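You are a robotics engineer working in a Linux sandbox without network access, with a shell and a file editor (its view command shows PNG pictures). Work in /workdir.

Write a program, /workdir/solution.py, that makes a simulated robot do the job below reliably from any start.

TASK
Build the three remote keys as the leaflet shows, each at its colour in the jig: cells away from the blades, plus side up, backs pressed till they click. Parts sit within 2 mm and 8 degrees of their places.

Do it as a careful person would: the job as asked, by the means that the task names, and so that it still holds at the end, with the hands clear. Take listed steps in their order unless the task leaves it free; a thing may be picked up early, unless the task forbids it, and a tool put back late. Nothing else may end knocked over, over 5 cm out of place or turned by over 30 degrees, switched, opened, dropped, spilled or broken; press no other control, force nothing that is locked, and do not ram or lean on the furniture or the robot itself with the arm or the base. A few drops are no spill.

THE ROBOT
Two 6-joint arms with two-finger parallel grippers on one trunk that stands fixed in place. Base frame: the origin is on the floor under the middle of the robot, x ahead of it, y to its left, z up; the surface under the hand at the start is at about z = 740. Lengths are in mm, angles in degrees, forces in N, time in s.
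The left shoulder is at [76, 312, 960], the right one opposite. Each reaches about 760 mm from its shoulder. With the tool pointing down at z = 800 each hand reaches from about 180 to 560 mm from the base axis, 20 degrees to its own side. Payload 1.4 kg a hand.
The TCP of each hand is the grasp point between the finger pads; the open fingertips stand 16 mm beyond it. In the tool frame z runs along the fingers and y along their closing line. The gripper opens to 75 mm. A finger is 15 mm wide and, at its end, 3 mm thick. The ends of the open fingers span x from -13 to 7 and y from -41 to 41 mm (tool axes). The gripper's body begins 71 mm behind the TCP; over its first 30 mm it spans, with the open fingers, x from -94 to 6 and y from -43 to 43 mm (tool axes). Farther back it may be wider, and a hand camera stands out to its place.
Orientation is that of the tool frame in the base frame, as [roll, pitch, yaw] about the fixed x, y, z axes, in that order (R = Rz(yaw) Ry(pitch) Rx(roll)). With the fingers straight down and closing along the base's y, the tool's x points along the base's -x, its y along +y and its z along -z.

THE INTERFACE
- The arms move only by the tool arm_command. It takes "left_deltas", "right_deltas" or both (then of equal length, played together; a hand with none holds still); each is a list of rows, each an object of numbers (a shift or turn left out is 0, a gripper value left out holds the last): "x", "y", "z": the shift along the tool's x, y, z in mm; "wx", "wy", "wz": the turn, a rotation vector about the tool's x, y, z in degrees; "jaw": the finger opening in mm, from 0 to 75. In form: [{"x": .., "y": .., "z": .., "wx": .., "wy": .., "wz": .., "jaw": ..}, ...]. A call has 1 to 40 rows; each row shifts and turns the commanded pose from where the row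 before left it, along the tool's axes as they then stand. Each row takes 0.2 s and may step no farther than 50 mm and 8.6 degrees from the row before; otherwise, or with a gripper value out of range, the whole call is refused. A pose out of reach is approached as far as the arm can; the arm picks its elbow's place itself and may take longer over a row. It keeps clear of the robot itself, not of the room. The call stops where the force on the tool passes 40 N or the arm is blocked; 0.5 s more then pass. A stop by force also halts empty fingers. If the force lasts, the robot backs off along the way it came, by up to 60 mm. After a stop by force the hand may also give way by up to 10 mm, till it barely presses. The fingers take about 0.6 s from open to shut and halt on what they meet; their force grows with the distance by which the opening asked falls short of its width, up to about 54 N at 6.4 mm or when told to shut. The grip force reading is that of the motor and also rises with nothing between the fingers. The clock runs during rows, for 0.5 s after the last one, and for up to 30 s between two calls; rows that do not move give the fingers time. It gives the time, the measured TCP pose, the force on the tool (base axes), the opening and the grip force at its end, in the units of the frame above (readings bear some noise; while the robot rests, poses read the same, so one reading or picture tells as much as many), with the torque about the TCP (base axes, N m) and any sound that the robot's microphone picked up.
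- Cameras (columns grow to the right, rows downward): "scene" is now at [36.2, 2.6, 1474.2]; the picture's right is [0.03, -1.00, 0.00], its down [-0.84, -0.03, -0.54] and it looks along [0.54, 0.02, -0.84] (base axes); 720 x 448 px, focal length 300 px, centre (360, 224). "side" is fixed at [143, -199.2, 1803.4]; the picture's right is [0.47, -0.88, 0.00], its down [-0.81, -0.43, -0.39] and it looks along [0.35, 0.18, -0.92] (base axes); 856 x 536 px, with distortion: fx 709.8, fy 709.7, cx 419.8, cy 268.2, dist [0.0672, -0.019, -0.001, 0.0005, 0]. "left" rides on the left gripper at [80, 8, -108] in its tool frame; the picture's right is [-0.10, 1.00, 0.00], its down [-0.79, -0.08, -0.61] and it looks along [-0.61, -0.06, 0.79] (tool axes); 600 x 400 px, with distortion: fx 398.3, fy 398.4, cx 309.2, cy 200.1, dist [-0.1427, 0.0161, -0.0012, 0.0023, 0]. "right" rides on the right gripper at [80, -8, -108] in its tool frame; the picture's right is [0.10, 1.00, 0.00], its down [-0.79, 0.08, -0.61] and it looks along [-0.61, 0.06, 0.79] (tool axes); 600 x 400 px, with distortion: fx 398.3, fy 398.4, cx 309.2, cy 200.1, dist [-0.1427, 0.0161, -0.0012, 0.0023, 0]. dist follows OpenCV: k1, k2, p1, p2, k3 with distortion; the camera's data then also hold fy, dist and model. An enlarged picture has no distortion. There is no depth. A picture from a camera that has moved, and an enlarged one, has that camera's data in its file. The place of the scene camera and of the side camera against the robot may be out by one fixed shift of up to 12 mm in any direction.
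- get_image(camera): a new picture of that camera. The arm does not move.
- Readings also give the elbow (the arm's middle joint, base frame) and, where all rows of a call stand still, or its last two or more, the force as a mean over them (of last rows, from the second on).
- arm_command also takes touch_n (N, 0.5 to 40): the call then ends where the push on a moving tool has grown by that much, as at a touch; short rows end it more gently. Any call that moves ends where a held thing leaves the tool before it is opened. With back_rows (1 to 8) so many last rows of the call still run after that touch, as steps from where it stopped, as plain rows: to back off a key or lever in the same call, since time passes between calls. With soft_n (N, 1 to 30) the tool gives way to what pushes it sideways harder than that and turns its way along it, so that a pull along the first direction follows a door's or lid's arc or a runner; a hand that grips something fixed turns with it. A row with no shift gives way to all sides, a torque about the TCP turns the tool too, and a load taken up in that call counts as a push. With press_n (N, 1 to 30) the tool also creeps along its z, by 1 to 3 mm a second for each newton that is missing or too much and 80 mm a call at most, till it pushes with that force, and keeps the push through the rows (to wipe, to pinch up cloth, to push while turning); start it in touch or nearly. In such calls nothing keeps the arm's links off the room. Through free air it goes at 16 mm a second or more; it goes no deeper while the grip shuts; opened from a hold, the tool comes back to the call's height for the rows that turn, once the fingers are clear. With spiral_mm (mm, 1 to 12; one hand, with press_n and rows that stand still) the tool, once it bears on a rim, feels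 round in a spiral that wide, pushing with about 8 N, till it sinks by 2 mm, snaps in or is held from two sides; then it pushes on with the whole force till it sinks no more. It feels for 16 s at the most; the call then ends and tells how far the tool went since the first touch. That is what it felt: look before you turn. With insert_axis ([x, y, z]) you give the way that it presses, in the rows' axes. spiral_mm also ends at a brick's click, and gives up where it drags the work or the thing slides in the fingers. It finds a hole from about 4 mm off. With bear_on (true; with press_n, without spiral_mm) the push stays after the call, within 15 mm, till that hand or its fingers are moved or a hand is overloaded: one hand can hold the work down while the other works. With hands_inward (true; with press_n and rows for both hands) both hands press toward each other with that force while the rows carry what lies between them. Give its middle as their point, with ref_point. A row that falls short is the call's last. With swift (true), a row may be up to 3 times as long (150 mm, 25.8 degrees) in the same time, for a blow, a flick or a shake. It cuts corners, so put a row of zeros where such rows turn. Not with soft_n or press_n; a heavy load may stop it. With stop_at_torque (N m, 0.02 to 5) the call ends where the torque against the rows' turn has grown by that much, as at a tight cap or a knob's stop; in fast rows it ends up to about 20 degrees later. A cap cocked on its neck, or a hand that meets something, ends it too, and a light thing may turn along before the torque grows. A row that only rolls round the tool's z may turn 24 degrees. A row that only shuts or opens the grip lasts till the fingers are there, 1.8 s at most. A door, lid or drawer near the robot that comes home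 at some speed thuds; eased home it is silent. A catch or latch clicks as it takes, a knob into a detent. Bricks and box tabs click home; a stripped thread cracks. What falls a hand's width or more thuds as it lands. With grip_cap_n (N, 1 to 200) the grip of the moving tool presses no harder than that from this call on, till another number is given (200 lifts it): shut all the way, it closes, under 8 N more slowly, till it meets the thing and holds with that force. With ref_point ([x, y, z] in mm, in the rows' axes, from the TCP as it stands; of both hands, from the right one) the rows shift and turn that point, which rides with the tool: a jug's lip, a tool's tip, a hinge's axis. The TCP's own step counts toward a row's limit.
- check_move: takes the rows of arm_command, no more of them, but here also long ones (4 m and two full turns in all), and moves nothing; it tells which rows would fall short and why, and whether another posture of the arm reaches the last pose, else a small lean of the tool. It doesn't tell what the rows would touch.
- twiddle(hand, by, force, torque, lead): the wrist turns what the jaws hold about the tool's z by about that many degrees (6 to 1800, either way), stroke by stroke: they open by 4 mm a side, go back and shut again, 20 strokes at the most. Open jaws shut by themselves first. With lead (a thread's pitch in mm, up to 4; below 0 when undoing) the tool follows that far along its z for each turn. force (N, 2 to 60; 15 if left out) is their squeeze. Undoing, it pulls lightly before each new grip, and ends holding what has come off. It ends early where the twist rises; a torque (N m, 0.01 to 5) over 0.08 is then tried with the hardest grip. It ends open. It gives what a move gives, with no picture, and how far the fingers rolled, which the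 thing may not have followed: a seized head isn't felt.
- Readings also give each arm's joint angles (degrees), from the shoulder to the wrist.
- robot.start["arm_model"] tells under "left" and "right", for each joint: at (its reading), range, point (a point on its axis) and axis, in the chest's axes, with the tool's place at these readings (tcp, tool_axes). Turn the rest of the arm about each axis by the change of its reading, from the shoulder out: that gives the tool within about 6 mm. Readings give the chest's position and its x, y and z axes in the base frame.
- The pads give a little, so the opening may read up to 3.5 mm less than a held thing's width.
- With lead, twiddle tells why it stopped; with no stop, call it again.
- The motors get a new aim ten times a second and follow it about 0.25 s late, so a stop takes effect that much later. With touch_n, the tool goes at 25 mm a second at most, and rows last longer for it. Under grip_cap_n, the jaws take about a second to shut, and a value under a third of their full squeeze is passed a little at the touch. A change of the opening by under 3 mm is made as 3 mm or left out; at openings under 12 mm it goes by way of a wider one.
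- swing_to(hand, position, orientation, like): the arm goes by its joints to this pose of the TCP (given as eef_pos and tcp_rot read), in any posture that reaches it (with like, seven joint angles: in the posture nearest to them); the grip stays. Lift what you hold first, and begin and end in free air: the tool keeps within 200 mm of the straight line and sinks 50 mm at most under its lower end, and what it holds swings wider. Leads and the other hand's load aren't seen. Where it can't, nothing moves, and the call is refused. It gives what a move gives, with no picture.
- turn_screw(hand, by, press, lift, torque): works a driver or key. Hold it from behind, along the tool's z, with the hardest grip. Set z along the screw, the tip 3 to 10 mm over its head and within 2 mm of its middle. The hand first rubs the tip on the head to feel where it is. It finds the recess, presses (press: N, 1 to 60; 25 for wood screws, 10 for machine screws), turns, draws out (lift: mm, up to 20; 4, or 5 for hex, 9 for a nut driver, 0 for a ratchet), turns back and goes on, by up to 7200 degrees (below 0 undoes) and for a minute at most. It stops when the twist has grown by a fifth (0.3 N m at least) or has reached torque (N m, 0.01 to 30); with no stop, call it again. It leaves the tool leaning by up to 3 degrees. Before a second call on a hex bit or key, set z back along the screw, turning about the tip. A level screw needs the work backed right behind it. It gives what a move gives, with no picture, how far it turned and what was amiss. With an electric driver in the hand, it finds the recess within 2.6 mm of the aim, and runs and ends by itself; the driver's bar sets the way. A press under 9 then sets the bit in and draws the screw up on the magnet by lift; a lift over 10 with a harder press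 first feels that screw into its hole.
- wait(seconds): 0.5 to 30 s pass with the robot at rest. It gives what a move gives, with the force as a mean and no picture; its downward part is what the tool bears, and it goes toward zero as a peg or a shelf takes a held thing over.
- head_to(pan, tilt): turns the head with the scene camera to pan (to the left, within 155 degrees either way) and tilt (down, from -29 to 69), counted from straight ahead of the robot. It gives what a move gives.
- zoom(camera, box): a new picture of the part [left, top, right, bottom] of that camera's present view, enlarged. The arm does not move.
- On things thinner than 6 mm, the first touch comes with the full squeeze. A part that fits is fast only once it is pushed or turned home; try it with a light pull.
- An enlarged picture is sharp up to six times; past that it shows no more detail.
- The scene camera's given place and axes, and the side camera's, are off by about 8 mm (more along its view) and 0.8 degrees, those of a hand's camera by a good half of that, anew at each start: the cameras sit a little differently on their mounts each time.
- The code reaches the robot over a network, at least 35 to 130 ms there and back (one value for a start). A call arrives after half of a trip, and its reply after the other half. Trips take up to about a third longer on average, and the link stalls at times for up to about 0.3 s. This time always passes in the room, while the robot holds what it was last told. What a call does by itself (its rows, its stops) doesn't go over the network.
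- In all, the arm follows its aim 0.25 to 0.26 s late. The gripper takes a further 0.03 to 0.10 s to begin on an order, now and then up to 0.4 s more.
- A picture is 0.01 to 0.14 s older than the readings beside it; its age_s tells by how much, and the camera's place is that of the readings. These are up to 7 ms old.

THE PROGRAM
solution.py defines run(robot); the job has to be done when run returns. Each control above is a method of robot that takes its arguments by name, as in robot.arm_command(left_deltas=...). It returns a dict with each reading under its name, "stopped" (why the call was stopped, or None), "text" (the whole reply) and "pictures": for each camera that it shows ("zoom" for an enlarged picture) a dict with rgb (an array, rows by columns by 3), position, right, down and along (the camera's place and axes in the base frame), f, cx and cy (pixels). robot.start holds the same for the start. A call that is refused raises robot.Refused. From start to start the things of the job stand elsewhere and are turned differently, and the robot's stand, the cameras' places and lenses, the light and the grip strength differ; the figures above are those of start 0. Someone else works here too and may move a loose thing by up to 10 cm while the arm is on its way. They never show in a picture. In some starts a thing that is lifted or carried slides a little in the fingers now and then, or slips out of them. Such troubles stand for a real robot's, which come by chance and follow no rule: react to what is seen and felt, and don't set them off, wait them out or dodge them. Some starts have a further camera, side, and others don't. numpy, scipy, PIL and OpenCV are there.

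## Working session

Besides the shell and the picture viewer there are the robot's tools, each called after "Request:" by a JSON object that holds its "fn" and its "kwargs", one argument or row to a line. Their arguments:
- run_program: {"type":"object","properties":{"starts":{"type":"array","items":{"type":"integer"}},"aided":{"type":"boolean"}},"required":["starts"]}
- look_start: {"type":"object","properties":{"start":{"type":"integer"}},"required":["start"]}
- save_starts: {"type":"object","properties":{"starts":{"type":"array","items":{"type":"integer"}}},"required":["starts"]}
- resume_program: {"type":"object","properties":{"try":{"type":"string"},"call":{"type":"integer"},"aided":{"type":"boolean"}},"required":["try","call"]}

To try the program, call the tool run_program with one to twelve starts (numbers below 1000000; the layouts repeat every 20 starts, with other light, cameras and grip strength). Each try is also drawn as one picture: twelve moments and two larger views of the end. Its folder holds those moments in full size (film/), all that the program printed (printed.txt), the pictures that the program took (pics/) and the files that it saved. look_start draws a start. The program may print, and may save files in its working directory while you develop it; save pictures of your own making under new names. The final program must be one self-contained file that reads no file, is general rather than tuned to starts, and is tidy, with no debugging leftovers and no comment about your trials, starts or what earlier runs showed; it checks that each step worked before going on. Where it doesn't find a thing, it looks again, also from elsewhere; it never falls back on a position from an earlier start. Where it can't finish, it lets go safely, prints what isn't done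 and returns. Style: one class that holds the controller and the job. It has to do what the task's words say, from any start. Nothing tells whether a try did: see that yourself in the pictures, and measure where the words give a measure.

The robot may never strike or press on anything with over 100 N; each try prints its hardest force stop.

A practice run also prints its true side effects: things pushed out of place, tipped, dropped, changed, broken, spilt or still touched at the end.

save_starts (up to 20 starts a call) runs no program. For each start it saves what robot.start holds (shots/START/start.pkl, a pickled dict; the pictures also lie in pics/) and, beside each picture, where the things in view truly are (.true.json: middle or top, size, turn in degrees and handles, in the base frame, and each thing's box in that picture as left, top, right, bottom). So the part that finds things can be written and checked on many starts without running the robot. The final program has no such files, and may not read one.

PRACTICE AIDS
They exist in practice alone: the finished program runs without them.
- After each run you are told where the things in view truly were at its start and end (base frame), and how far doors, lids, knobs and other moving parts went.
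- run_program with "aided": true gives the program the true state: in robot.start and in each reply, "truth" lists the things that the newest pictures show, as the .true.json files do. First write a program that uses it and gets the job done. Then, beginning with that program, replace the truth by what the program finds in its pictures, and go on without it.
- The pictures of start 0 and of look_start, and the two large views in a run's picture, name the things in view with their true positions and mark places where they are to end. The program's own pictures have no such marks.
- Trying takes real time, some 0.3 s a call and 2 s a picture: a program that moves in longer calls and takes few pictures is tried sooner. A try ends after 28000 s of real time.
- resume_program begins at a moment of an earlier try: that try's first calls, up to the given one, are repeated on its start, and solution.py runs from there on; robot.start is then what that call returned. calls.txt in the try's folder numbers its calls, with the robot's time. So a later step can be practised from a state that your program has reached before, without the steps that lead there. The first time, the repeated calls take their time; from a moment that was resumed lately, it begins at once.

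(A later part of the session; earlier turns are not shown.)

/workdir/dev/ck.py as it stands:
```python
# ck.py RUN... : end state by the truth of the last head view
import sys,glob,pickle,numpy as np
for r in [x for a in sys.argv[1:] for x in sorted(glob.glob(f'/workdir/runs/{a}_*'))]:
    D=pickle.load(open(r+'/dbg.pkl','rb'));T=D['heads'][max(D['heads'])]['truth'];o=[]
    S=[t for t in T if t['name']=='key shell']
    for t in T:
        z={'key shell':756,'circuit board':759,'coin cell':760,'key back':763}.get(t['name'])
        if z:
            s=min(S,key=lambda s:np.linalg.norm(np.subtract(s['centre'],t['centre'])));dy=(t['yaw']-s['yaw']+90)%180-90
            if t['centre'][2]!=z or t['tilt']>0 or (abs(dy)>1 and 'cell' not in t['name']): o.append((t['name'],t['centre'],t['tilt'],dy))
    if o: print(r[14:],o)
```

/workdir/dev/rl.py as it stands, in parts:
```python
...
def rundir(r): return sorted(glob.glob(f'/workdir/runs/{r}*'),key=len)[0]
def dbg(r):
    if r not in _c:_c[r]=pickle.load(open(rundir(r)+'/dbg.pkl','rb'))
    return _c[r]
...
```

```bash
cd /workdir && for p in "servo 12 left \[-1.8 -0.7 3.5" "servo 12 left \[1.4 -0.3 4.3" "servo 12 left \[0.9 0.4 6.3" "servo 6 left \[0.2 0.2 7.0" "servo 6 left \[0.1 -0.5 5.6" "servo 6 left \[1.0 -0.6 3.0" "servo 12 left \[1.6 0.4 3.4" "servo 12 left \[2.3 -0.1 3.0"; do grep -B5 -A7 "$p" runs/06[0-5]*/log.txt runs/071*/log.txt | cut -c6-200; echo =========; done
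```

```text
065_start190/log.txt-562    look r cam 0.71/62/1 jump 0.6 0.4 cell 0.85 [407.5 66.6 740.0 0.0 0.0 88.5]F
065_start190/log.txt-563    INK 0.056 o0.90 [0]
065_start190/log.txt-565    look r cam 0.63/53/2 jump 4.3 1.1 cell 0.76 [408.0 66.6 740.0 0.0 -0.0 88.5]F
065_start190/log.txt-567    servo 2 left [-1.1 -0.6 -0.5 -0.2 0.3 -0.1] F [-0.9 -0.9 -0.7]
065_start190/log.txt-568    look r cam 0.49/53/2 jump 0.7 0.1 cell 0.48 [408.1 66.6 740.0 0.0 -0.0 88.5]F
065_start190/log.txt:580    servo 12 left [-1.8 -0.7 3.5 -0.3 0.1 0.0] F [-3.5 -1.7 6.7]
065_start190/log.txt-581    look r cam 0.60/52/2 jump 0.4 0.1 cell 0.51 [408.2 66.6 740.0 0.0 -0.0 88.5]F
065_start190/log.txt-593    servo 12 left [0.4 0.8 3.6 0.2 -0.1 -0.1] F [-0.2 1.3 6.7]
065_start190/log.txt-594    look r cam 0.59/53/2 jump 0.5 0.1 cell 0.58 [408.2 66.6 740.0 0.0 -0.0 88.5]F
065_start190/log.txt-606    servo 12 left [0.3 0.8 3.3 0.4 -0.3 -0.1] F [0.2 2.9 5.8]
065_start190/log.txt-607    look r cam 0.57/53/2 jump 0.2 0.1 cell 0.47 [408.4 66.6 740.0 0.0 -0.0 88.5]F
065_start190/log.txt-608    jaw 16.5 18.5 17.2
065_start190/log.txt-610    look r cam 0.52/23/2 jump 0.8 0.3 held 0.84 [-0.7 0.1 -19.5 0.5 0.4 -60.0] at [406.3 59.8 790.1 0.9 0.7 88.4]
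=========
071_start232/log.txt-230    plan 115 left turn None tool [509.5 249.3 759.0 -0.0 -0.0 -3.1] w 38 0.1s
071_start232/log.txt-233    look l cam 0.91/248/1 jump 0.8 0.7 shell 0.92 [506.5 249.4 740.0 -0.0 -0.0 -3.1]F
071_start232/log.txt-235    look l cam 0.91/165/1 jump 0.5 0.1 shell 0.91 [506.6 249.4 740.0 -0.0 -0.0 -3.2]F
071_start232/log.txt-237    servo 2 left [-1.1 0.1 -0.3 -0.1 0.3 -0.0] F [-7.8 1.6 0.6]
071_start232/log.txt-238    look l cam 0.85/164/1 jump 0.4 0.1 shell 0.90 [506.5 249.5 740.0 -0.0 -0.0 -3.2]F
071_start232/log.txt:250    servo 12 left [1.4 -0.3 4.3 -0.2 -0.3 -0.0] F [-3.4 0.7 7.9]
071_start232/log.txt-251    look l cam 0.87/155/1 jump 0.6 0.1 shell 0.87 [506.9 249.4 740.0 -0.0 -0.0 -3.1]F
071_start232/log.txt-263    servo 12 left [0.5 -0.5 3.8 -0.2 -0.2 0.0] F [-1.0 1.3 7.6]
071_start232/log.txt-264    look l cam 0.87/155/1 jump 0.2 0.0 shell 0.87 [506.9 249.3 740.0 -0.0 -0.0 -3.2]F
071_start232/log.txt-276    servo 12 left [0.4 -0.0 4.1 -0.1 -0.2 0.0] F [0.1 0.2 7.1]
071_start232/log.txt-277    look l cam 0.87/155/1 jump 0.1 0.1 shell 0.88 [506.9 249.4 740.0 -0.0 -0.0 -3.2]F
071_start232/log.txt-278    jaw 34.5 37.1 22.3
071_start232/log.txt-280    look l cam 0.93/112/1 jump 0.9 0.3 held 0.81 [-3.2 -0.1 -22.8 0.3 -0.5 -0.0] at [508.0 248.1 786.5 -0.1 -1.0 -3.1]
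=========
071_start238/log.txt-445    look l cam 0.77/970/1 jump 0.9 0.2 cell 1.00 [567.6 191.2 746.0 0.0 0.0 -0.2]F
071_start238/log.txt-446    INK 0.269 o0.78 [0]
071_start238/log.txt-448    look l cam 0.74/835/1 jump 1.0 0.2 cell 0.99 [567.7 191.1 746.0 0.0 0.0 -0.2]F
071_start238/log.txt-450    servo 2 left [0.7 0.7 -1.2 0.2 -0.4 -0.1] F [2.0 0.8 0.3]
071_start238/log.txt-451    look l cam 0.76/633/1 jump 0.3 0.1 cell 0.99 [567.7 191.1 746.0 0.0 0.0 -0.2]F
071_start238/log.txt:463    servo 12 left [0.9 0.4 6.3 0.2 -0.5 0.1] F [-5.9 2.6 8.4]
071_start238/log.txt-464    look l cam 0.76/634/1 jump 0.3 0.1 cell 0.95 [567.7 191.1 746.0 0.0 0.0 -0.2]F
071_start238/log.txt-476    servo 12 left [0.9 0.5 6.4 0.3 -0.3 0.2] F [6.7 1.3 9.9]
071_start238/log.txt-477    look l cam 0.76/632/1 jump 0.3 0.1 cell 0.95 [567.7 191.1 746.0 0.0 0.0 -0.2]F
071_start238/log.txt-489    servo 12 left [0.8 0.2 6.0 0.1 -0.2 0.1] F [4.8 1.0 10.5]
071_start238/log.txt-490    look l cam 0.75/637/1 jump 0.4 0.0 cell 0.95 [567.7 191.0 746.0 0.0 0.0 -0.2]F
071_start238/log.txt-491    jaw 16.5 16.2 1.2
071_start238/log.txt-492    jaw 32.0 32.0 0.1
=========
063_start159/log.txt-449    look l cam 0.87/53/1 jump 0.7 0.1 held 0.90 [4.7 0.0 -15.0 -0.4 40.1 -180.0] at [546.0 276.6 798.3 2.2 52.0 -148.3]
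063_start159/log.txt-449   SET_DOWN left 
063_start159/log.txt-452    look l cam 0.99/41/1 jump 1.1 0.1 held 0.97 [4.6 -0.0 -15.0 -0.3 40.2 -180.0] at [339.9 -25.7 789.2 1.0 -0.3 37.0]
063_start159/log.txt-453    servo 1 left [-0.9 2.8 -0.4 0.3 0.2 -0.4] F [0.3 -0.5 0.4]
063_start159/log.txt-454    look l cam 0.97/32/1 jump 0.3 0.1 held 0.82 [4.6 -0.0 -15.1 -0.3 40.2 -180.0] at [359.8 -13.6 752.9 0.3 -0.0 36.9]
063_start159/log.txt:460    servo 6 left [0.2 0.2 7.0 0.1 -0.0 -0.3] F [-2.5 3.7 4.5]
063_start159/log.txt-460    LET_GO left 8
063_start159/log.txt-461     jaw 28.0 27.8 0.1
063_start159/log.txt-465    look r cam 0.88/438/1 jump 0.7 0.4 cell 0.99 [360.7 -15.3 740.0 0.0 0.0 37.0]F
063_start159/log.txt-465   PICK cell11 
063_start159/log.txt-465    plan 13 right turn 105 tool [360.7 -15.3 756.2 0.0 0.0 47.0] w 20 2.4s
063_start159/log.txt-467    look r cam 0.89/448/1 jump 0.8 0.1 cell 1.00 [360.6 -15.3 740.0 0.0 0.0 37.0]F
063_start159/log.txt-468    INK 0.291 o0.90 [0]
=========
063_start161/log.txt-442    look l cam 0.84/122/1 jump 0.7 0.1 held 0.92 [4.4 -0.0 -14.5 8.4 39.2 -167.1] at [601.4 175.0 795.3 -1.9 39.4 71.4]
063_start161/log.txt-442   SET_DOWN left 
063_start161/log.txt-444    look l cam 0.97/48/1 jump 0.9 0.1 held 0.96 [4.4 -0.0 -14.5 8.4 39.2 -167.1] at [353.4 -60.8 792.9 0.6 0.1 44.0]
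063_start161/log.txt-445    servo 1 left [-0.7 0.1 1.3 -0.0 0.5 0.2] F [0.1 -0.6 1.6]
063_start161/log.txt-446    look l cam 0.94/55/1 jump 0.4 0.0 held 0.85 [4.3 -0.0 -14.5 8.4 39.2 -167.1] at [373.3 -48.0 754.9 0.4 0.4 44.2]
063_start161/log.txt:452    servo 6 left [0.1 -0.5 5.6 -0.1 0.0 0.1] F [-2.1 2.2 3.8]
063_start161/log.txt-452    LET_GO left 8
063_start161/log.txt-453     jaw 28.0 27.6 0.0
063_start161/log.txt-457    look r cam 0.96/65/1 jump 0.7 0.3 cell 0.99 [374.0 -49.4 740.0 0.0 0.0 44.2]F
063_start161/log.txt-457   PICK cell11 
063_start161/log.txt-457    plan 9 right turn 330 tool [374.0 -49.4 756.2 0.0 0.0 34.2] w 20 2.1s
063_start161/log.txt-459    look r cam 0.89/451/1 jump 0.9 0.3 cell 1.00 [374.1 -49.2 740.0 0.0 0.0 44.2]F
063_start161/log.txt-460    INK 0.181 o0.91 [0]
=========
063_start158/log.txt-339    look l cam 0.62/25/2 jump 0.1 0.0 held 0.86 [3.9 0.1 -14.6 -7.0 34.5 167.9] at [563.0 307.4 796.5 1.1 34.3 -95.2]
063_start158/log.txt-339   SET_DOWN left 
063_start158/log.txt-341    look l cam 0.91/23/1 jump 1.5 0.2 held 0.99 [3.8 0.1 -14.6 -7.0 34.5 167.9] at [329.7 -66.6 810.0 -2.3 0.1 15.6]
063_start158/log.txt-342    servo 1 left [-1.1 -0.1 -1.1 0.2 0.4 0.0] F [-0.8 1.7 0.5]
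063_start158/log.txt-343    look l cam 0.00/0/0 jump 0.2 0.1 held 0.77 [3.8 0.1 -14.6 -7.0 34.5 167.9] at [342.9 -51.8 752.8 0.3 0.3 15.6]
063_start158/log.txt:349    servo 6 left [1.0 -0.6 3.0 0.2 -0.5 -0.1] F [-1.7 0.1 2.6]
063_start158/log.txt-349    LET_GO left 8
063_start158/log.txt-350     jaw 28.0 27.8 0.0
063_start158/log.txt-355    look r cam 0.81/233/1 jump 1.1 0.3 cell 1.00 [344.4 -50.8 740.0 -0.0 0.0 15.5]F
063_start158/log.txt-355   PICK cell11 
063_start158/log.txt-355    plan 11 right turn 300 tool [344.4 -50.8 756.2 0.0 0.0 35.5] w 20 2.6s
063_start158/log.txt-357    look r cam 0.86/359/1 jump 1.0 0.1 cell 1.00 [344.5 -50.7 740.0 -0.0 0.0 15.5]F
063_start158/log.txt-358    INK 0.227 o0.91 [0]
=========
071_start239/log.txt-839    plan 140 right turn None tool [620.5 -139.1 764.4 0.1 -28.6 38.0] w 68 0.0s
071_start239/log.txt-842    look r cam 0.79/109/1 jump 1.5 0.4 back 0.82 [623.8 -138.3 743.2 -10.1 -0.1 -52.1]
071_start239/log.txt-844    look r cam 0.79/108/1 jump 0.3 0.1 back 0.82 [623.8 -138.0 743.2 -10.2 -0.1 -52.1]
071_start239/log.txt-846    servo 2 left [-0.6 0.4 -0.1 -0.1 0.3 -0.1] F [4.0 0.8 0.1]
071_start239/log.txt-847    look r cam 0.81/119/1 jump 1.0 0.1 back 0.81 [623.7 -137.9 743.2 -10.1 -0.1 -52.1]
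071_start239/log.txt:859    servo 12 left [1.6 0.4 3.4 0.1 -0.0 0.0] F [2.3 0.6 -1.2]
071_start239/log.txt-860    look r cam 0.74/118/1 jump 1.3 0.1 back 0.76 [623.7 -138.0 743.2 -10.1 -0.1 -52.1]
071_start239/log.txt-862    servo 2 left [0.3 -1.5 0.4 -0.1 0.1 -0.2] F [9.3 2.9 -0.9]
071_start239/log.txt-863    look r cam 0.73/122/1 jump 0.5 0.2 back 0.71 [623.6 -137.9 743.2 -10.1 -0.1 -52.1]
071_start239/log.txt-863    servo 0 left [0.2 -1.5 0.0 -0.2 0.2 -0.3] F [9.3 2.9 -0.9]
071_start239/log.txt-864    jaw 64.5 67.4 22.1
071_start239/log.txt-866    look r cam 0.80/96/1 jump 0.6 0.3 held 0.67 [-6.5 -0.3 -16.4 -39.9 -1.0 -89.6] at [613.1 -148.5 793.0 -9.7 -1.6 -52.3]
071_start239/log.txt-866   SET_DOWN right 
=========
064_start181/log.txt-668    plan 118 right turn 0 tool [651.4 -321.3 759.6 0.0 -35.0 -23.2] w 68 0.0s
064_start181/log.txt-670    look r cam 0.95/89/1 jump 1.9 0.3 back 0.94 [655.8 -323.0 740.0 0.0 0.0 -112.9]F
064_start181/log.txt-672    look r cam 0.78/101/1 jump 1.8 0.3 back 0.78 [655.8 -323.2 740.0 0.0 0.0 -113.2]F
064_start181/log.txt-680    servo 8 left [0.9 0.1 0.2 0.0 -0.1 -0.1] F [-4.2 0.5 -1.4]
064_start181/log.txt-681    look r cam 0.75/104/1 jump 0.5 0.1 back 0.70 [655.8 -323.2 740.0 0.0 0.0 -113.2]F
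064_start181/log.txt:693    servo 12 left [2.3 -0.1 3.0 0.1 -0.3 -0.1] F [0.1 0.2 -0.3]
064_start181/log.txt-694    look r cam 0.70/104/2 jump 0.1 0.1 back 0.61 [655.7 -323.2 740.0 0.0 0.0 -113.1]F
064_start181/log.txt-701    servo 7 left [0.0 0.6 -0.7 0.0 0.1 0.1] F [-0.4 0.2 -1.3]
064_start181/log.txt-702    look r cam 0.71/105/1 jump 0.5 0.1 back 0.66 [655.7 -323.1 740.0 0.0 0.0 -113.1]F
064_start181/log.txt-702    servo 0 left [-0.2 0.1 -0.7 -0.0 0.2 0.1] F [-0.4 0.2 -1.3]
064_start181/log.txt-703    jaw 64.5 67.3 20.1
064_start181/log.txt-705    look r cam 0.00/0/0 jump 0.3 0.2 held 0.81 [-6.5 -0.0 -18.5 -34.3 -0.1 -90.1] at [641.1 -315.4 788.1 1.0 0.2 -112.6]
064_start181/log.txt-706   INSERT right blue 0
=========
```

```bash
cd /workdir && export OMP_NUM_THREADS=1 && python3 dev/ck.py 071; dev/lg 071_start234 1030 1078 | cut -c1-220; dev/lg 071_start234 585 599 | cut -c1-220
```

```text
071_start233 [('circuit board', [492.0, -84.0, 759.0], 0, -2.0)]
071_start234 [('key back', [491.0, 55.0, 764.0], 1, -1.0)]
071_start240 [('circuit board', [471.0, 24.0, 759.0], 0, 2.0)]
1030 FIT_PART back red
1030 plan 116 right turn 0 tool [524.9 -69.8 777.1 3.8 -23.2 38.5] w 68 0.1s
1030 PICK back6 
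1030 plan 116 right turn 0 tool [524.9 -69.8 777.1 3.8 -23.2 38.5] w 68 0.1s
1032 look r cam 0.81/828/1 jump 0.9 0.3 back 0.85 [524.5 -67.2 758.7 -5.8 3.6 -50.1]
1034 look r cam 0.79/856/1 jump 1.0 0.2 back 0.84 [524.5 -67.2 758.8 -5.7 3.4 -50.2]
1035 servo 1 left [-0.5 0.9 0.8 0.1 0 0.2] F [-7.6 -3.2 1.4]
1036 look r cam 0.78/846/1 jump 0.3 0 back 0.87 [524.5 -67.2 758.8 -5.7 3.5 -50.2]
1043 servo 7 left [0.2 0 -0.5 0.2 -0.1 0.0] F [-1.4 -1.1 -0.8]
1044 look r cam 0.73/778/1 jump 0.7 0.1 back 0.71 [524.8 -67.1 758.8 -5.7 3.4 -50.1]
1044 servo 0 left [-0.5 -0.2 0 0.2 -0.1 -0.2] F [-1.4 -1.1 -0.8]
1045 jaw 64.5 67.2 31.6
1047 look r cam 0.80/732/1 jump 0.9 0.2 held 0.84 [-6.1 0 -19.1 -30.4 1.9 -88.2] at [519.4 -70.6 788.7 -5.6 4.5 -48.0]
1048 INSERT right red 0
1049 look r cam 0.79/411/1 jump 1.3 0.2 held 0.85 [-6.0 -0.1 -19.1 -30.2 1.8 -88.3] at [492.9 46.9 791.6 0.1 0 -1.8]
1051 look r cam 0.72/268/1 jump 0.6 0.2 held 0.78 [-6.0 -0.1 -19.1 -29.9 1.7 -88.3] at [491.0 56.3 768.5 0 0.6 -2.3]
1051 SNAP_ON right red 0
1051 TUCK_IN right red 0
1055 servo 4 left [-0.5 0.2 -0.6 0.2 0.2 0.1] F [-1.2 -1.0 -1.2]
1056 look r cam 0.71/273/1 jump 0.5 0.1 held 0.78 [-6.0 -0.1 -19.1 -29.9 1.6 -88.4] at [493.7 57.6 764.2 2.0 -0.7 -2.8]
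1056 servo 0 left [-0.8 0.8 -0.5 0.2 0.2 0.1] F [-1.2 -1.0 -1.2]
1059 servo 3 left [1.4 1.1 1.6 0.3 -0.3 -0.0] F [1.9 0.4 3.8]
1060 look r cam 0.70/265/2 jump 0.5 0.1 held 0.76 [-6.0 -0.1 -19.1 -29.9 1.5 -88.3] at [495.9 58.4 762.4 2.1 -1.3 -2.9]
1065 tucked 2.1 [-2.3 -1.4 1.0]
1067 jaw 60.0 67.2 55.8
1068 push 8 [3.7 1.7 8.5]
1069 push 11 [2.5 1.7 11.2]
1070 push 14 [-0.2 0.1 13.0]
1071 push 17 [2.1 1.4 16.1]
1072 SOUND heard: snap ['stopped', 'text', 'time', 'chest position', 'chest axes', 'head pan, tilt', 'heard', 'truth', 'pictures']
1072 pressed 20 [2.7 0.9 19.9]
1074 look r cam 0.69/261/2 jump 1.0 0.1 held 0.83 [-5.9 -0.1 -19.1 -30.2 1.6 -88.5] at [493.5 56.4 759.3 0.8 -0.6 -3.0]
1074 LET_GO right 12
1075 jaw 80.0 75.1 0.1
1078 look r cam 0.83/618/1 jump 0.5 0.3
1078 SEATED? shell [-1.0 -1.8 1.9 0.1 1.5] flat [0.7 0 -1.0] 0.89 0.84
1078 FIT_PART back white
1078 PICK back7 
585 INK 0.353 o0.80 [0]
585 NUDGE left cell10 red False 11
588 look l cam 0.87/948/1 jump 0.5 0.2
591 servo 3 left [0.2 0.2 0.8 -0.1 0.2 0.0] F [-5.4 4.4 0.0]
594 rubbed [-1.9 1.1 2.2]
598 look l cam 0.86/638/1 jump 0.4 0.1
598 SEATED? cell [-1.4 1.2 0.9 0 4.1] flat [-1.0 1.0 0.0] 0.99 0.92
599 INK 0.353 o0.80 [0]
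599 FIT_PART cell white
599 plan 60 left turn 195 tool [585.9 180.5 763.0 0 -20.0 -57.6] w 20 1.3s
599 plan 51 left turn 0 tool [585.7 219.7 772.0 0 -20.0 -6.0] w 20 2.6s
599 PICK cell11 
599 plan 51 left turn 0 tool [585.7 219.7 772.0 0 -20.0 -6.0] w 20 2.7s
```

```bash
cd /workdir && cat src/d_see.py
```

```text
# ---------------------------------------------------------------- the controller and the job

FIXED = np.zeros(6)
FLAT = np.array([2, 2, 0.05, 0.05, 0.05, 3])
FREE = np.array([4, 4, 4, 10, 10, 8])
LEANING = np.array([0.7, 0.7, 0.3, 2, 2, 0.01])
SEEN = np.array([2, 2, 0.8, 2, 2, 3])
SEATED = np.array([0.8, 0.8, 0, 0, 0, 1.2])
ASKEW = np.array([2.5, 2.5, 1.2, 6, 6, 3])
HELD = np.array([1, 1, 1, 3, 3, 3])
GOOD_MATCH = 0.6
TIP, CAMERA = np.array([0, 0, 16, 1]), np.array([80, 0, -108, 1])  # in the tool's frame
BIAS_SIZES = np.r_[0.7, 1, 1, 2, 2, 2,  # zero points of the joints
                   12, 12, 3, 0.3, 0.3, 1,  # the head camera's idea of the room
                   3, 3, 3, 2, 2, 2,  # the wrist
                   1, 1, 1, 0.4, 0.4, 0.4,  # play, which changes as the arm moves
                   1, 1, 1]  # sag of the three pitching joints
JOINT_STIFFNESS = np.array([80, 80, 80, 10, 10, 10])  # N m / rad
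JOINT_LAG = np.array([[-0.28, -1.4, -0.3, -0.65, -0.48, -0.38],  # by how much a joint stops short, either way
                      [0.3, 0.75, 0.5, 0.34, 0.5, 0.33]])
JOINT_STEP = np.array([0.06, 0.5, 0.3, 0.25, 0.4, 0.3])  # the least that a joint slips
JOINT_PLAY = np.array([0.11, 0.03, 0.01, 0.03, 0.06, 0.03])  # half of the backlash
JOINT_FLEX = np.array([0.04, 0.05, 0.03, 0.03, 0.05, 0.01])  # share of the motor's lead by which a link yields
CARRY_HEIGHT = 795.0
PATIENCE = 8  # how often a step may fail
ORDER = ("shell", "board", "cell", "back")
TURNING_TILT = -29  # of the hand, as it takes a part to turn it over
FITTING_TILTS = {"shell": 48, "board": 48, "cell": 48, "back": 33}  # the most, as it puts a part into its seat
MOUTH = 3.0  # height over its seat at which a part meets the rim
LEEWAY = {"shell": 1.8, "board": 1.4, "cell": 2.0}  # how far off its seat's middle a part may be seen
RELEASE_GAPS = {"shell": 12, "board": 2, "cell": 3, "back": 12}
GRIPS = {  # x, top, depth and width of what is gripped, the turns of the hand, and whether the part can be fitted so
    "shell": [(3, SHELL_RIM, 5.0, 38, (0, 180), True), (46, 5.2, 3.5, 8.2, (0, 180), False)],
    "board": [(HOLDER_X, HOLDER_RIM, 2.9, 24.8, (*range(54, 127, 9), *range(234, 307, 9)), True),
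              (HOLDER_X, HOLDER_RIM, 2.9, 24.8, (*range(-40, 41, 20), *range(140, 221, 20)), False)],
    "overturned board": [(0, 4.8, 3.6, 30.6, (0, 180), True), (0, 4.8, 2.2, 60.6, (90, 270), False)],
    "cell": [(0, CELL_TOP, 3.0, 20, range(0, 360, 10), True)],
    "back": [(0, BACK_TOP - 1, 4.5, 38, (0, 180), True), (0, BACK_TOP - 1, 4.5, 68, (90, 270), True)]}


def above(tool, height=CARRY_HEIGHT):
    """The pose drawn up and back till the fingertips are at that height."""
    way = [0, 0, 0.4] - tool[:3, 2]
    return frame(*way * max(height - (tool @ TIP)[2], 0) / way[2]) @ tool


def fingertips(tool, opening):
    """The corners of the fingers' ends."""
    return apply(tool, np.array([(x, y * opening / 2, TIP[2]) for x in (-5.2, 5.2) for y in (-1, 1)]))


def new_part(kind, tint, *faces):
    """A part, with the shapes that it shows when it lies the right way up and upside down."""
    return SimpleNamespace(kind=kind, tint=tint, faces=faces, shape=faces[0], pose=None, spread=FREE, last=None)


def overturned(part):
    return part.shape is part.faces[1]


def top_of(part):
    return (part.pose @ [0, 0, part.shape.size[3], 1])[:3]


def rim_of(part, z=0.0):
    return np.array(outline(*part.shape.size[:3], z, "white"))[:, :3]


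def lowest(arm, tool):
    """Height of the lowest point of the fingers and of the part that they hold."""
    return np.vstack([apply(tool @ arm.hold, rim_of(arm.part)), fingertips(tool, arm.width)])[:, 2].min()


class KeyBuilder:
    def __init__(self, robot):
        self.robot, self.reading = robot, robot.start
        self.rng = np.random.default_rng(0)
        self.head = self.jig = None
        self.fixtures, self.nests, self.phantoms, self.misses, self.swept = [], {}, [], [], []
        self.clicked, self.hardest_push = False, 23
        self.built, self.closed = {colour: {} for colour in COLOURS}, set()
        self.gains = dict.fromkeys(("scene", *MIRROR), 1.0)
        self.parts = ([new_part("shell", c, shell_shape(c), shell_underside(c)) for c in COLOURS]
                      + [new_part("board", "green", board_shape(), board_underside()) for _ in COLOURS]
                      + [new_part("back", c, back_shape(c), back_underside(c)) for c in COLOURS]
                      + [new_part("cell", "white", PLUS_UP, MINUS_UP) for _ in COLOURS])
        self.arms = {hand: self.new_arm(hand) for hand in MIRROR}

    # ------------------------------------------------------------ finding things

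    def things(self):
        return self.fixtures + [part for part in self.parts if part.pose is not None]

    def head_view(self):
        """The whole work top with both arms out of the way, put together from eight enlarged pictures."""
        for arm in self.arms.values():
            self.park(arm)
        whole = self.robot.get_image(camera="scene")["pictures"]["scene"]
        height, width = whole["rgb"].shape[:2]
        w, h = np.array([width, height]) * whole["f"] / 1800
        rows = []
        for j in (-1, 0):
            rows.append([])
            for i in (-2, -1, 0, 1):
                left, top = whole["cx"] + i * w, whole["cy"] + j * h
                box = [float(side) for side in (left, top, left + w, top + h)]
                tile = self.robot.zoom(camera="scene", box=box)["pictures"]["zoom"]
                k = 1800 / tile["f"]
                warp = np.array([[k, 0, -i * width - k * tile["cx"]], [0, k, -j * height - k * tile["cy"]]])
                rows[-1].append(cv2.warpAffine(np.float32(tile["rgb"]), warp, (width, height),
                                               borderMode=cv2.BORDER_REPLICATE))
        picture = {"rgb": np.vstack([np.hstack(row) for row in rows]), "f": 1800, "cx": 2 * width, "cy": height}
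        return make_view(picture, camera_pose(tile) if self.head is None else self.head, self.gains["scene"])

    def find_fixture(self, view, form, centre, spans):
        """Searches for a fixture round a pose, within one span of x, y and yaw after the other."""
        best, found = 0.5, None
        for x, y, yaw in spans:
            if best < 0.75:
                fixture, span = SimpleNamespace(shape=form, pose=None, spread=FIXED), np.array([x, y, 0, 0, 0, yaw])
                poses = centre @ twist(self.rng.uniform(-span, span, (180 * x, 6)))
                poses = poses[best_guesses(view, form.edges[:100], inv(view.camera) @ poses, 12, 8)]
                poses = np.resize(poses, (4000, 4, 4)) @ twist(self.rng.normal(size=(4000, 6)) * [5, 5, 0, 0, 0, 2])
                share = match(view, fixture, [], poses, np.array([10, 10, 12, 1, 1, 4]), 5, 4)
                if share > best:
                    best, found = share, fixture
        return found

    def find_fixtures(self, view):
        """Finds the jig and the trays, reads the nests' colours, and trues the head camera up on them."""
        jig = self.find_fixture(view, jig_shape([None] * 3), frame(520, 0, JIG_TOP), [(160, 260, 16)] * 3)
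        if jig is None:
            return False
        self.fixtures = [jig] + [self.find_fixture(view, tray_shape(posts), jig.pose @ frame(25, y, TRAY_TOP - JIG_TOP),
                                                   [(15, 15, 2), (60, 60, 8), (160, 120, 16)])
                                 for posts, y in ((LEFT_POSTS, 245), (RIGHT_POSTS, -245))]
        if None in self.fixtures:
            return False
        corners = np.array([[x, y, 0] for x in (-80, 80) for y in (-80, 80)])
        ground = np.vstack([apply(f.pose, corners + [0, 0, TABLE - z])
                            for f, z in zip(self.fixtures, (JIG_TOP, TRAY_TOP, TRAY_TOP))])
        centre = ground.mean(0)
        rise = np.degrees(np.linalg.lstsq((ground - centre)[:, :2], (ground - centre)[:, 2], rcond=None)[0])
        level = frame(*centre[:2], TABLE, roll=-rise[1], pitch=rise[0]) @ frame(*-centre)
        view.camera = level @ view.camera
        for fixture, z in zip(self.fixtures, (JIG_TOP, TRAY_TOP, TRAY_TOP)):
            fixture.pose = frame(*(level @ fixture.pose)[:2, 3], z, yaw=heading(fixture.pose))
        self.jig = jig
        self.balance("scene", view, [])
        rows = (NEST_PITCH, 0, -NEST_PITCH)
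        dots = apply(inv(view.camera) @ self.jig.pose, np.array([[DOT_X, y, 0] for y in rows]))
        blueness = sample(view, project(view, dots)[None])[0] @ [-1, 0, 1]
        colours = [COLOURS[rank] for rank in np.argsort(np.argsort(blueness))]
        self.jig.shape = jig_shape(colours)
        refine(view, self.fixtures, [FLAT * [1, 1, 0, 0, 0, 1]] * 3, self.fixtures,
               camera_spread=np.diag([5, 5, 5, 0.5, 0.5, 0.1]))
        self.head = view.camera
        self.nests = {colour: self.jig.pose @ frame(y=y) for colour, y in zip(colours, rows)}
        return True

    def balance(self, camera, view, others):
        """Sets a camera's gains so that the jig looks a middle grey."""
        spots = [(x, y, 0) for x in range(-40, 70, 15) for y in range(-100, 101, 20)]
        grey = np.median(colours_at(view, self.jig.pose, spots, others), 0)
        gains = np.clip(130, 0.8 * grey.mean(), 1.4 * grey.mean()) / grey
        view.image, view.gradients = view.image * gains, {}
        self.gains[camera] = self.gains[camera] * gains

    def ground(self, x, y):
        """Height of the table, or of the fixture on it, at a place."""
        for z in (POST_TOP, JIG_TOP, TRAY_TOP):
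            if any(depth_inside(fixture, np.array([[x, y, z - 1]]))[0] > 0 for fixture in self.fixtures):
                return z
        return TABLE

    def lay_flat(self, view, part, others, share):
        """Takes the part as lying flat on the table or a fixture if the picture agrees with that."""
        eye, top, yaw = view.camera[:3, 3], top_of(part), heading(part.pose)
        best, part.spread = share - 0.08, FREE
        for level in (POST_TOP, JIG_TOP, TRAY_TOP, TABLE):
            z = level - (6 if (part.kind, level) == ("back", POST_TOP) and not overturned(part) else 0)
            x, y, _ = eye + (top - eye) * (z + part.shape.size[3] - eye[2]) / (top[2] - eye[2])
            spot = np.array([[x, y, level + 2.5]])
            if self.ground(x, y) == level and all(depth_inside(other, spot)[0] < 0 for other in others):
                for form in (PLUS_UP, MINUS_UP) if part.kind == "cell" else (part.shape,):
                    flat = SimpleNamespace(shape=form, pose=frame(x, y, z, yaw=yaw))
                    refine(view, [flat], [FLAT], others, reaches=(3, 2, 2))
                    flat_share = agreement(view, flat, others)[0]
                    if flat_share > best + 0.1 * (part.spread is FLAT):
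                        best, part.shape, part.pose, part.spread = flat_share, form, flat.pose, FLAT
                if part.spread is FLAT:
                    return best
        return share

    def guesses(self, view, part, centre, shift, n):
        """Poses in which the part might lie, with its top near the centre."""
        lean = self.rng.uniform(0, 1, n) ** 2 * (80 if part.kind == "cell" else 25)
        way = self.rng.uniform(0, 2 * np.pi, n)
        tops = centre + self.rng.normal(size=(n, 3)) * [shift, shift, 0]
        turns = np.outer(self.rng.uniform(-180, 180, n), np.eye(6)[5])
        poses = twist(np.c_[tops, lean * np.cos(way), lean * np.sin(way), 0 * way]) @ twist(turns)
        return poses[openness(view, poses) > 0.25] @ frame(z=-part.shape.size[3])

    def rivals(self, part):
        """The known parts of the same colour."""
        return [other for other in self.parts
                if other is not part and other.pose is not None and other.tint == part.tint]

    def on_jig(self, points):
        return np.all(abs(apply(inv(self.jig.pose), points) - [7, 0, 0]) < [68, 115, 50], -1)

    def lying_matches(self, view, part, others, near):
        """Fits the part where it was last, where its colour stands out, and in the nests."""
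        small = part.kind == "cell"
        size, count = (20, 36) if small else (50, 12 if part.tint == "white" else 6)
        spots = [] if part.last is None else [part.last]
        spots += [spot for spot in blobs(view, part.tint, size, count, lambda points: ~self.on_jig(points), POST_TOP)
                  if not overlaps(view, spot, self.rivals(part))]
        spots += list(blobs(view, part.tint, size, count, self.on_jig, JIG_TOP + part.shape.size[3] + 5))
        spots += [(nest @ [HOLDER_X * small, 0, SHELL_RIM, 1])[:3] for nest in self.nests.values()]
        faces = [part.shape] if small or part.last is None else part.faces
        for spot, face in product(filter(near, spots), faces):
            trial = SimpleNamespace(**{**vars(part), "shape": face})
            level = int(np.clip(view.focal[0] / norm(spot - view.camera[:3, 3]) * (1 if small else 2), 2, 5))
            poses = self.guesses(view, part, spot, 2.5 if small else 4, 1500 if small else 5000)
            share = match(view, trial, others, poses, FREE, level, 3, lambda thing: -slope(thing.pose) / 500)
            if part.kind in ("shell", "board") and share > 0.3:
                share = match(view, trial, others, trial.pose @ [frame(), frame(yaw=180)], FREE, 2, 2,
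                              lambda thing: part.kind == "shell" and blade_vote(view, thing, others) / 200)
            if share > 0.5 - 0.15 * small:
                share = self.lay_flat(view, trial, others, share)
                if small and trial.spread is FREE:
                    share -= 0.15 + min(slope(trial.pose), 90 if part.last is None else 25) / 200
                if part.tint != "white" or (share > 0.85 and not small) or stands_out(view, trial, others):
                    yield share, trial

    def leaning_matches(self, view, cell, others, near):
        """Fits a cell that leans on a post, on its tray's edge, or on a side of the jig, against which it is dim."""
        tray, ring = self.fixtures[1].pose, [frame(yaw=yaw) @ frame(5.85) for yaw in range(0, 360, 6)]
        walls = [(tray @ frame(CELL_POST_X, y) @ ring, POST_TOP - TRAY_TOP, 0.9, False) for y in POST_ROWS]
        for top, halves, weight, dim in ((self.jig.pose @ frame(7), (70.5, 117.5), 0.8, True),
                                         (tray, (94.5, 94.5), 0.75, False)):
            for k, (out, half) in enumerate((halves, halves[::-1]) * 2):
                side = top @ frame(z=TABLE - top[2, 3], yaw=90 * k)
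                walls.append(([side @ frame(out, y) for y in np.arange(-half, half)], top[2, 3] - TABLE, weight, dim))
        for feet, height, weight, dim in walls:
            leans = [frame(height / np.tan(lean), pitch=np.degrees(lean)) @ frame(-10)
                     for lean in np.arange(np.arcsin(height / 20), 1.15, 0.05)]
            poses = np.reshape([foot @ leans for foot in feet if near(foot[:3, 3])], (-1, 4, 4))
            poses = poses[openness(view, poses) > (0.45 if dim else 0.15)]
            if len(poses):
                trial = SimpleNamespace(shape=dim_shape(cell) if dim else cell.shape)
                share = weight * match(view, trial, others, poses, LEANING, 2, 4)
                yield share, SimpleNamespace(**{**vars(cell), "pose": trial.pose, "spread": LEANING})

    def standing_matches(self, view, part):
        """Fits the part, on its edge, to specks of its colour that belong to no known part and weren't swept yet."""
        def region(points):
            return np.all(abs(apply(inv(self.jig.pose), points) + [30, 0, 0]) < [200, 450, 50], -1)

        length, height, _, thickness = part.shape.size
        trial, known = SimpleNamespace(shape=standing_shape(part)), self.things()[len(self.fixtures):]
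        across = np.array([(0, y * thickness, height) for y in (0, -1.1, 1.1)])
        turns = twist(np.outer(self.rng.uniform(-90, 90, 8000), np.eye(6)[5]))
        draws = turns @ twist(self.rng.normal(size=(8000, 6)) * [length / 5, 3.5, 0, 0, 0, 0])
        for spot in blobs(view, part.tint, 3 * thickness, 150, region, TRAY_TOP + height):
            if not overlaps(view, spot, known) and all(norm((spot - place)[:2]) > 12 for place in self.swept):
                share = match(view, trial, [], frame(*spot[:2], self.ground(*spot[:2])) @ draws, FLAT, 1, 2)
                pixels = project(view, apply(inv(view.camera) @ trial.pose, across))
                rim, *beside = sample(view, pixels[None])[0] @ TINT[part.tint] / norm(TINT[part.tint])
                yield share * min(1 + (rim - max(beside)) / 200, 1.5), trial.pose

    def suspicion(self, part):
        """By how much less a match counts: far from the work, or where an earlier one came to nothing."""
        top = top_of(part)
        gap = min(z - self.ground(x, y) for x, y, z in apply(part.pose, rim_of(part)[::4]))
        x, y, _, _ = inv(self.jig.pose) @ [*top, 1]
        far = 250 if part.kind == "back" else 200
        if abs(y) > 540 or x > far + 90 or gap > 25 or top[2] < self.ground(*top[:2]) - 7:
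            return 1
        remote = x > far or abs(y) > 470 or (part.last is not None and norm(top - part.last) > 130)
        return 0.1 * (remote + sum(kind == part.kind and norm(top - spot) < 5 for kind, spot in self.phantoms))

    def shows_through(self, view, trial, others):
        """Whether a board is plainly seen, though the match would hide it."""
        boards = [key["board"] for key in self.built.values() if "board" in key]
        return any(agreement(view, board, others)[0] > 0.7
                   and hides(trial, view.camera[:3, 3], apply(board.pose, board.shape.edges[:, :3]), 1).mean() > 0.5
                   for board in boards)

    def is_mistaken(self, view, trial, rivals, others):
        """Whether a match is mostly hidden, has the wrong looks, or is really that of a known part."""
        top = top_of(trial)
        level = top[2] + (3 if trial.kind == "cell" else -3)
        higher = [rival for rival in rivals if rival.kind != trial.kind and top_of(rival)[2] > level]
        return (overlaps(view, top, higher)
                or any(rival.kind == trial.kind and norm((top_of(rival) - top)[:2]) < 12 for rival in rivals)
                or agreement(view, trial, others)[1] < 0.25 * len(trial.shape.edges)
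                or (trial.kind in ("shell", "back") and self.shows_through(view, trial, others))
                or not has_colour(view, trial, others) or (trial.kind == "back" and is_lookalike(view, trial, others)))

    def find(self, view, part, others, reach=np.inf):
        """Searches the view for the part, within reach of where it was, and puts it at the best good match."""
        def near(spot):
            return part.last is None or norm(spot - part.last) < reach

        best, others = 0, [other for other in others if other is not part]
        leaning = self.leaning_matches(view, part, others, near) if part.kind == "cell" else ()
        for share, trial in chain(self.lying_matches(view, part, others, near), leaning):
            share -= self.suspicion(trial)
            if (share > max(best, 0.45 if trial.spread is LEANING else GOOD_MATCH)
                    and not self.is_mistaken(view, trial, self.rivals(part), others)):
                best, part.shape, part.pose, part.spread = share, trial.shape, trial.pose, trial.spread
                if best > (0.9 if part.kind == "cell" else 0.85):
                    break
        return best

    def track(self, view, part, close=False):
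        """Fits the part where it was last seen, or searches round there. Tells whether it was found.

        Close to the fingers their shadow spoils the picture, and the earlier pose counts for more.
        A steep part that is seen edge-on keeps its pose.
        """
        others = [other for other in view.others if other is not part]
        ways = [(dim_shape(part), part.spread / 12, 0.4), (part.shape, part.spread, 0.4),
                (dim_shape(part), part.spread, 0.55)]
        for form, spread, least in ways[not close:2 + (part.kind == "cell")]:
            trial = SimpleNamespace(**{**vars(part), "shape": form})
            refine(view, [trial], [spread], others)
            share = agreement(view, trial, others)[0]
            stayed = norm(offset(part.pose, trial.pose)) < 1.5
            if share > (least if stayed else 0.65) and (spread is not part.spread or has_colour(view, trial, others)):
                part.pose = trial.pose
                if part.spread is FREE:
                    self.lay_flat(view, part, others, share)
                if part.kind == "shell" and blade_vote(view, part, others) < -12:
                    part.pose = part.pose @ frame(yaw=180)
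                break
        else:
            if slope(part.pose) < 25 or openness(view, part.pose) > 0.3:
                self.lose(part)
                self.find(view, part, others, 30)
        part.spread = FLAT if part.spread is FLAT else SEEN
        return part.pose is not None

    def lose(self, part):
        """Forgets where a part is; a key that had it must be built anew from there."""
        part.last, part.pose = top_of(part), None
        for key in self.built.values():
            if key.get(part.kind) is part:
                for kind in ORDER[ORDER.index(part.kind):]:
                    key.pop(kind, None)

    def follow(self, view, key):
        """Keeps up with the parts of a key, which shift within their play."""
        shift = np.eye(4)
        for part in key.values():
            others = [other for other in view.others if other is not part]
            old, part.pose = part.pose, shift @ part.pose
            best = max(agreement(view, part, others)[0], 0.55)
            for start in (part.pose, old):
                trial = SimpleNamespace(shape=part.shape, pose=start)
                refine(view, [trial], [SEATED], others)
                share, count = agreement(view, trial, others)
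                if count > 30 and share > best:
                    best, part.pose = share, trial.pose
            shift = part.pose @ inv(old)

    def covered(self, view, part):
        """Whether a loose part lies over this one."""
        higher = [other for other in self.loose_parts()
                  if other.pose is not None and top_of(other)[2] > top_of(part)[2] + 1]
        return overlaps(view, top_of(part), higher)

    def survey(self):
        """Checks on all parts with the head camera."""
        view = self.head_view()
        if self.jig is None and not self.find_fixtures(view):
            raise RuntimeError("the jig and the trays are not in sight")
        for parts in (self.loose_parts(), [part for key in self.built.values() for part in key.values()]):
            for part in sorted(parts, key=lambda part: -ORDER.index(part.kind)):
                if part.pose is not None and not self.covered(view, part) and is_gone(view, part, self.things()):
                    self.lose(part)
            for part in parts:
                if part.pose is None:
                    self.find(view, part, self.things())
```

```bash
cd /workdir/dev && export OMP_NUM_THREADS=1 && cat ck.py && cat > _a.py <<'E'
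from rl import *
import sys
r='071_start234';D=dbg(r)
print(D.keys())
last={}
for c in D['calls']:
    n,rd=c[0],c[1]
    for t in rd.get('truth') or []:
        c0=np.array(t['centre'])
        if abs(c0[1]-55)<15 and 460<c0[0]<530 and c0[2]<775:
            s=(tuple(c0),t.get('tilt'),t.get('turn',t.get('yaw')))
            if last.get(t['name'])!=s: print(n,t['name'],s,t.get('size'));last[t['name']]=s
E
python3 _a.py | tail -60
```

```text
# ck.py RUN... : end state by the truth of the last head view
import sys,glob,pickle,numpy as np
for r in [x for a in sys.argv[1:] for x in sorted(glob.glob(f'/workdir/runs/{a}_*'))]:
    D=pickle.load(open(r+'/dbg.pkl','rb'));T=D['heads'][max(D['heads'])]['truth'];o=[]
    S=[t for t in T if t['name']=='key shell']
    for t in T:
        z={'key shell':756,'circuit board':759,'coin cell':760,'key back':763}.get(t['name'])
        if z:
            s=min(S,key=lambda s:np.linalg.norm(np.subtract(s['centre'],t['centre'])));dy=(t['yaw']-s['yaw']+90)%180-90
            if t['centre'][2]!=z or t['tilt']>0 or (abs(dy)>1 and 'cell' not in t['name']): o.append((t['name'],t['centre'],t['tilt'],dy))
    if o: print(r[14:],o)
dict_keys(['zooms', 'heads', 'looks', 'states', 'calls'])
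```

```bash
cd /workdir/dev && export OMP_NUM_THREADS=1 && cat > _a.py <<'E'
from rl import *
import sys
r='071_start234';D=dbg(r)
last={}
E=[(n,L.get('truth')) for n,L in D['looks'].items()]+[(n,L.get('truth')) for n,L in D['heads'].items()]
for n,T in sorted(E,key=lambda e:e[0]):
    for t in T or []:
        c0=np.array(t['centre'])
        if abs(c0[1]-55)<15 and 460<c0[0]<530 and c0[2]<775 and n>560:
            s=(tuple(map(float,c0)),t.get('tilt'),t.get('turn',t.get('yaw')))
            if last.get(t['name'])!=s: print(n,t['name'],s,t.get('size'));last[t['name']]=s
im=[cv2.resize(cv2.imread(f'{rundir(r)}/r{n:04d}.png'),None,fx=1.5,fy=1.5,interpolation=cv2.INTER_CUBIC) for n in (598,1049,1074,1078)]
cv2.imwrite('/workdir/view/a.png',np.vstack([np.hstack(im[:2]),np.hstack(im[2:])]))
E
python3 _a.py | tail -60
```

```text
562 key shell ((512.0, 56.0, 756.0), 0, -91.0) [38.0, 108.0, 8.0]
562 circuit board ((493.0, 55.0, 759.0), 0, -91.0) [31.0, 61.0, 7.0]
572 coin cell ((478.0, 56.0, 774.0), 0, 59.0) [20.0, 20.0, 3.0]
578 coin cell ((477.0, 55.0, 766.0), 0, 59.0) [20.0, 20.0, 3.0]
580 coin cell ((478.0, 56.0, 766.0), 0, 59.0) [20.0, 20.0, 3.0]
584 coin cell ((477.0, 56.0, 760.0), 0, 59.0) [20.0, 20.0, 3.0]
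598 circuit board ((492.0, 56.0, 759.0), 0, -91.0) [31.0, 61.0, 7.0]
598 coin cell ((476.0, 57.0, 760.0), 0, 59.0) [20.0, 20.0, 3.0]
812 key shell ((512.0, 55.0, 756.0), 0, -92.0) [38.0, 108.0, 8.0]
812 circuit board ((492.0, 56.0, 759.0), 0, -92.0) [31.0, 61.0, 7.0]
812 coin cell ((477.0, 57.0, 760.0), 0, 58.0) [20.0, 20.0, 3.0]
1051 key back ((489.0, 55.0, 773.0), 2, 87.0) [38.0, 68.0, 9.0]
1056 key back ((491.0, 57.0, 769.0), 1, 87.0) [38.0, 68.0, 9.0]
1060 circuit board ((492.0, 56.0, 761.0), 6, -92.0) [31.0, 61.0, 7.0]
1060 coin cell ((477.0, 57.0, 760.0), 6, 58.0) [20.0, 20.0, 3.0]
1060 key back ((493.0, 58.0, 767.0), 2, 87.0) [38.0, 68.0, 9.0]
1074 key shell ((511.0, 55.0, 756.0), 0, -91.0) [38.0, 108.0, 8.0]
1074 circuit board ((491.0, 55.0, 758.0), 0, -91.0) [31.0, 61.0, 7.0]
1074 coin cell ((476.0, 55.0, 760.0), 0, 59.0) [20.0, 20.0, 3.0]
1074 key back ((491.0, 55.0, 764.0), 1, 87.0) [38.0, 68.0, 9.0]
1078 key shell ((511.0, 55.0, 756.0), 0, -92.0) [38.0, 108.0, 8.0]
1078 circuit board ((491.0, 55.0, 759.0), 0, -91.0) [31.0, 61.0, 7.0]
```

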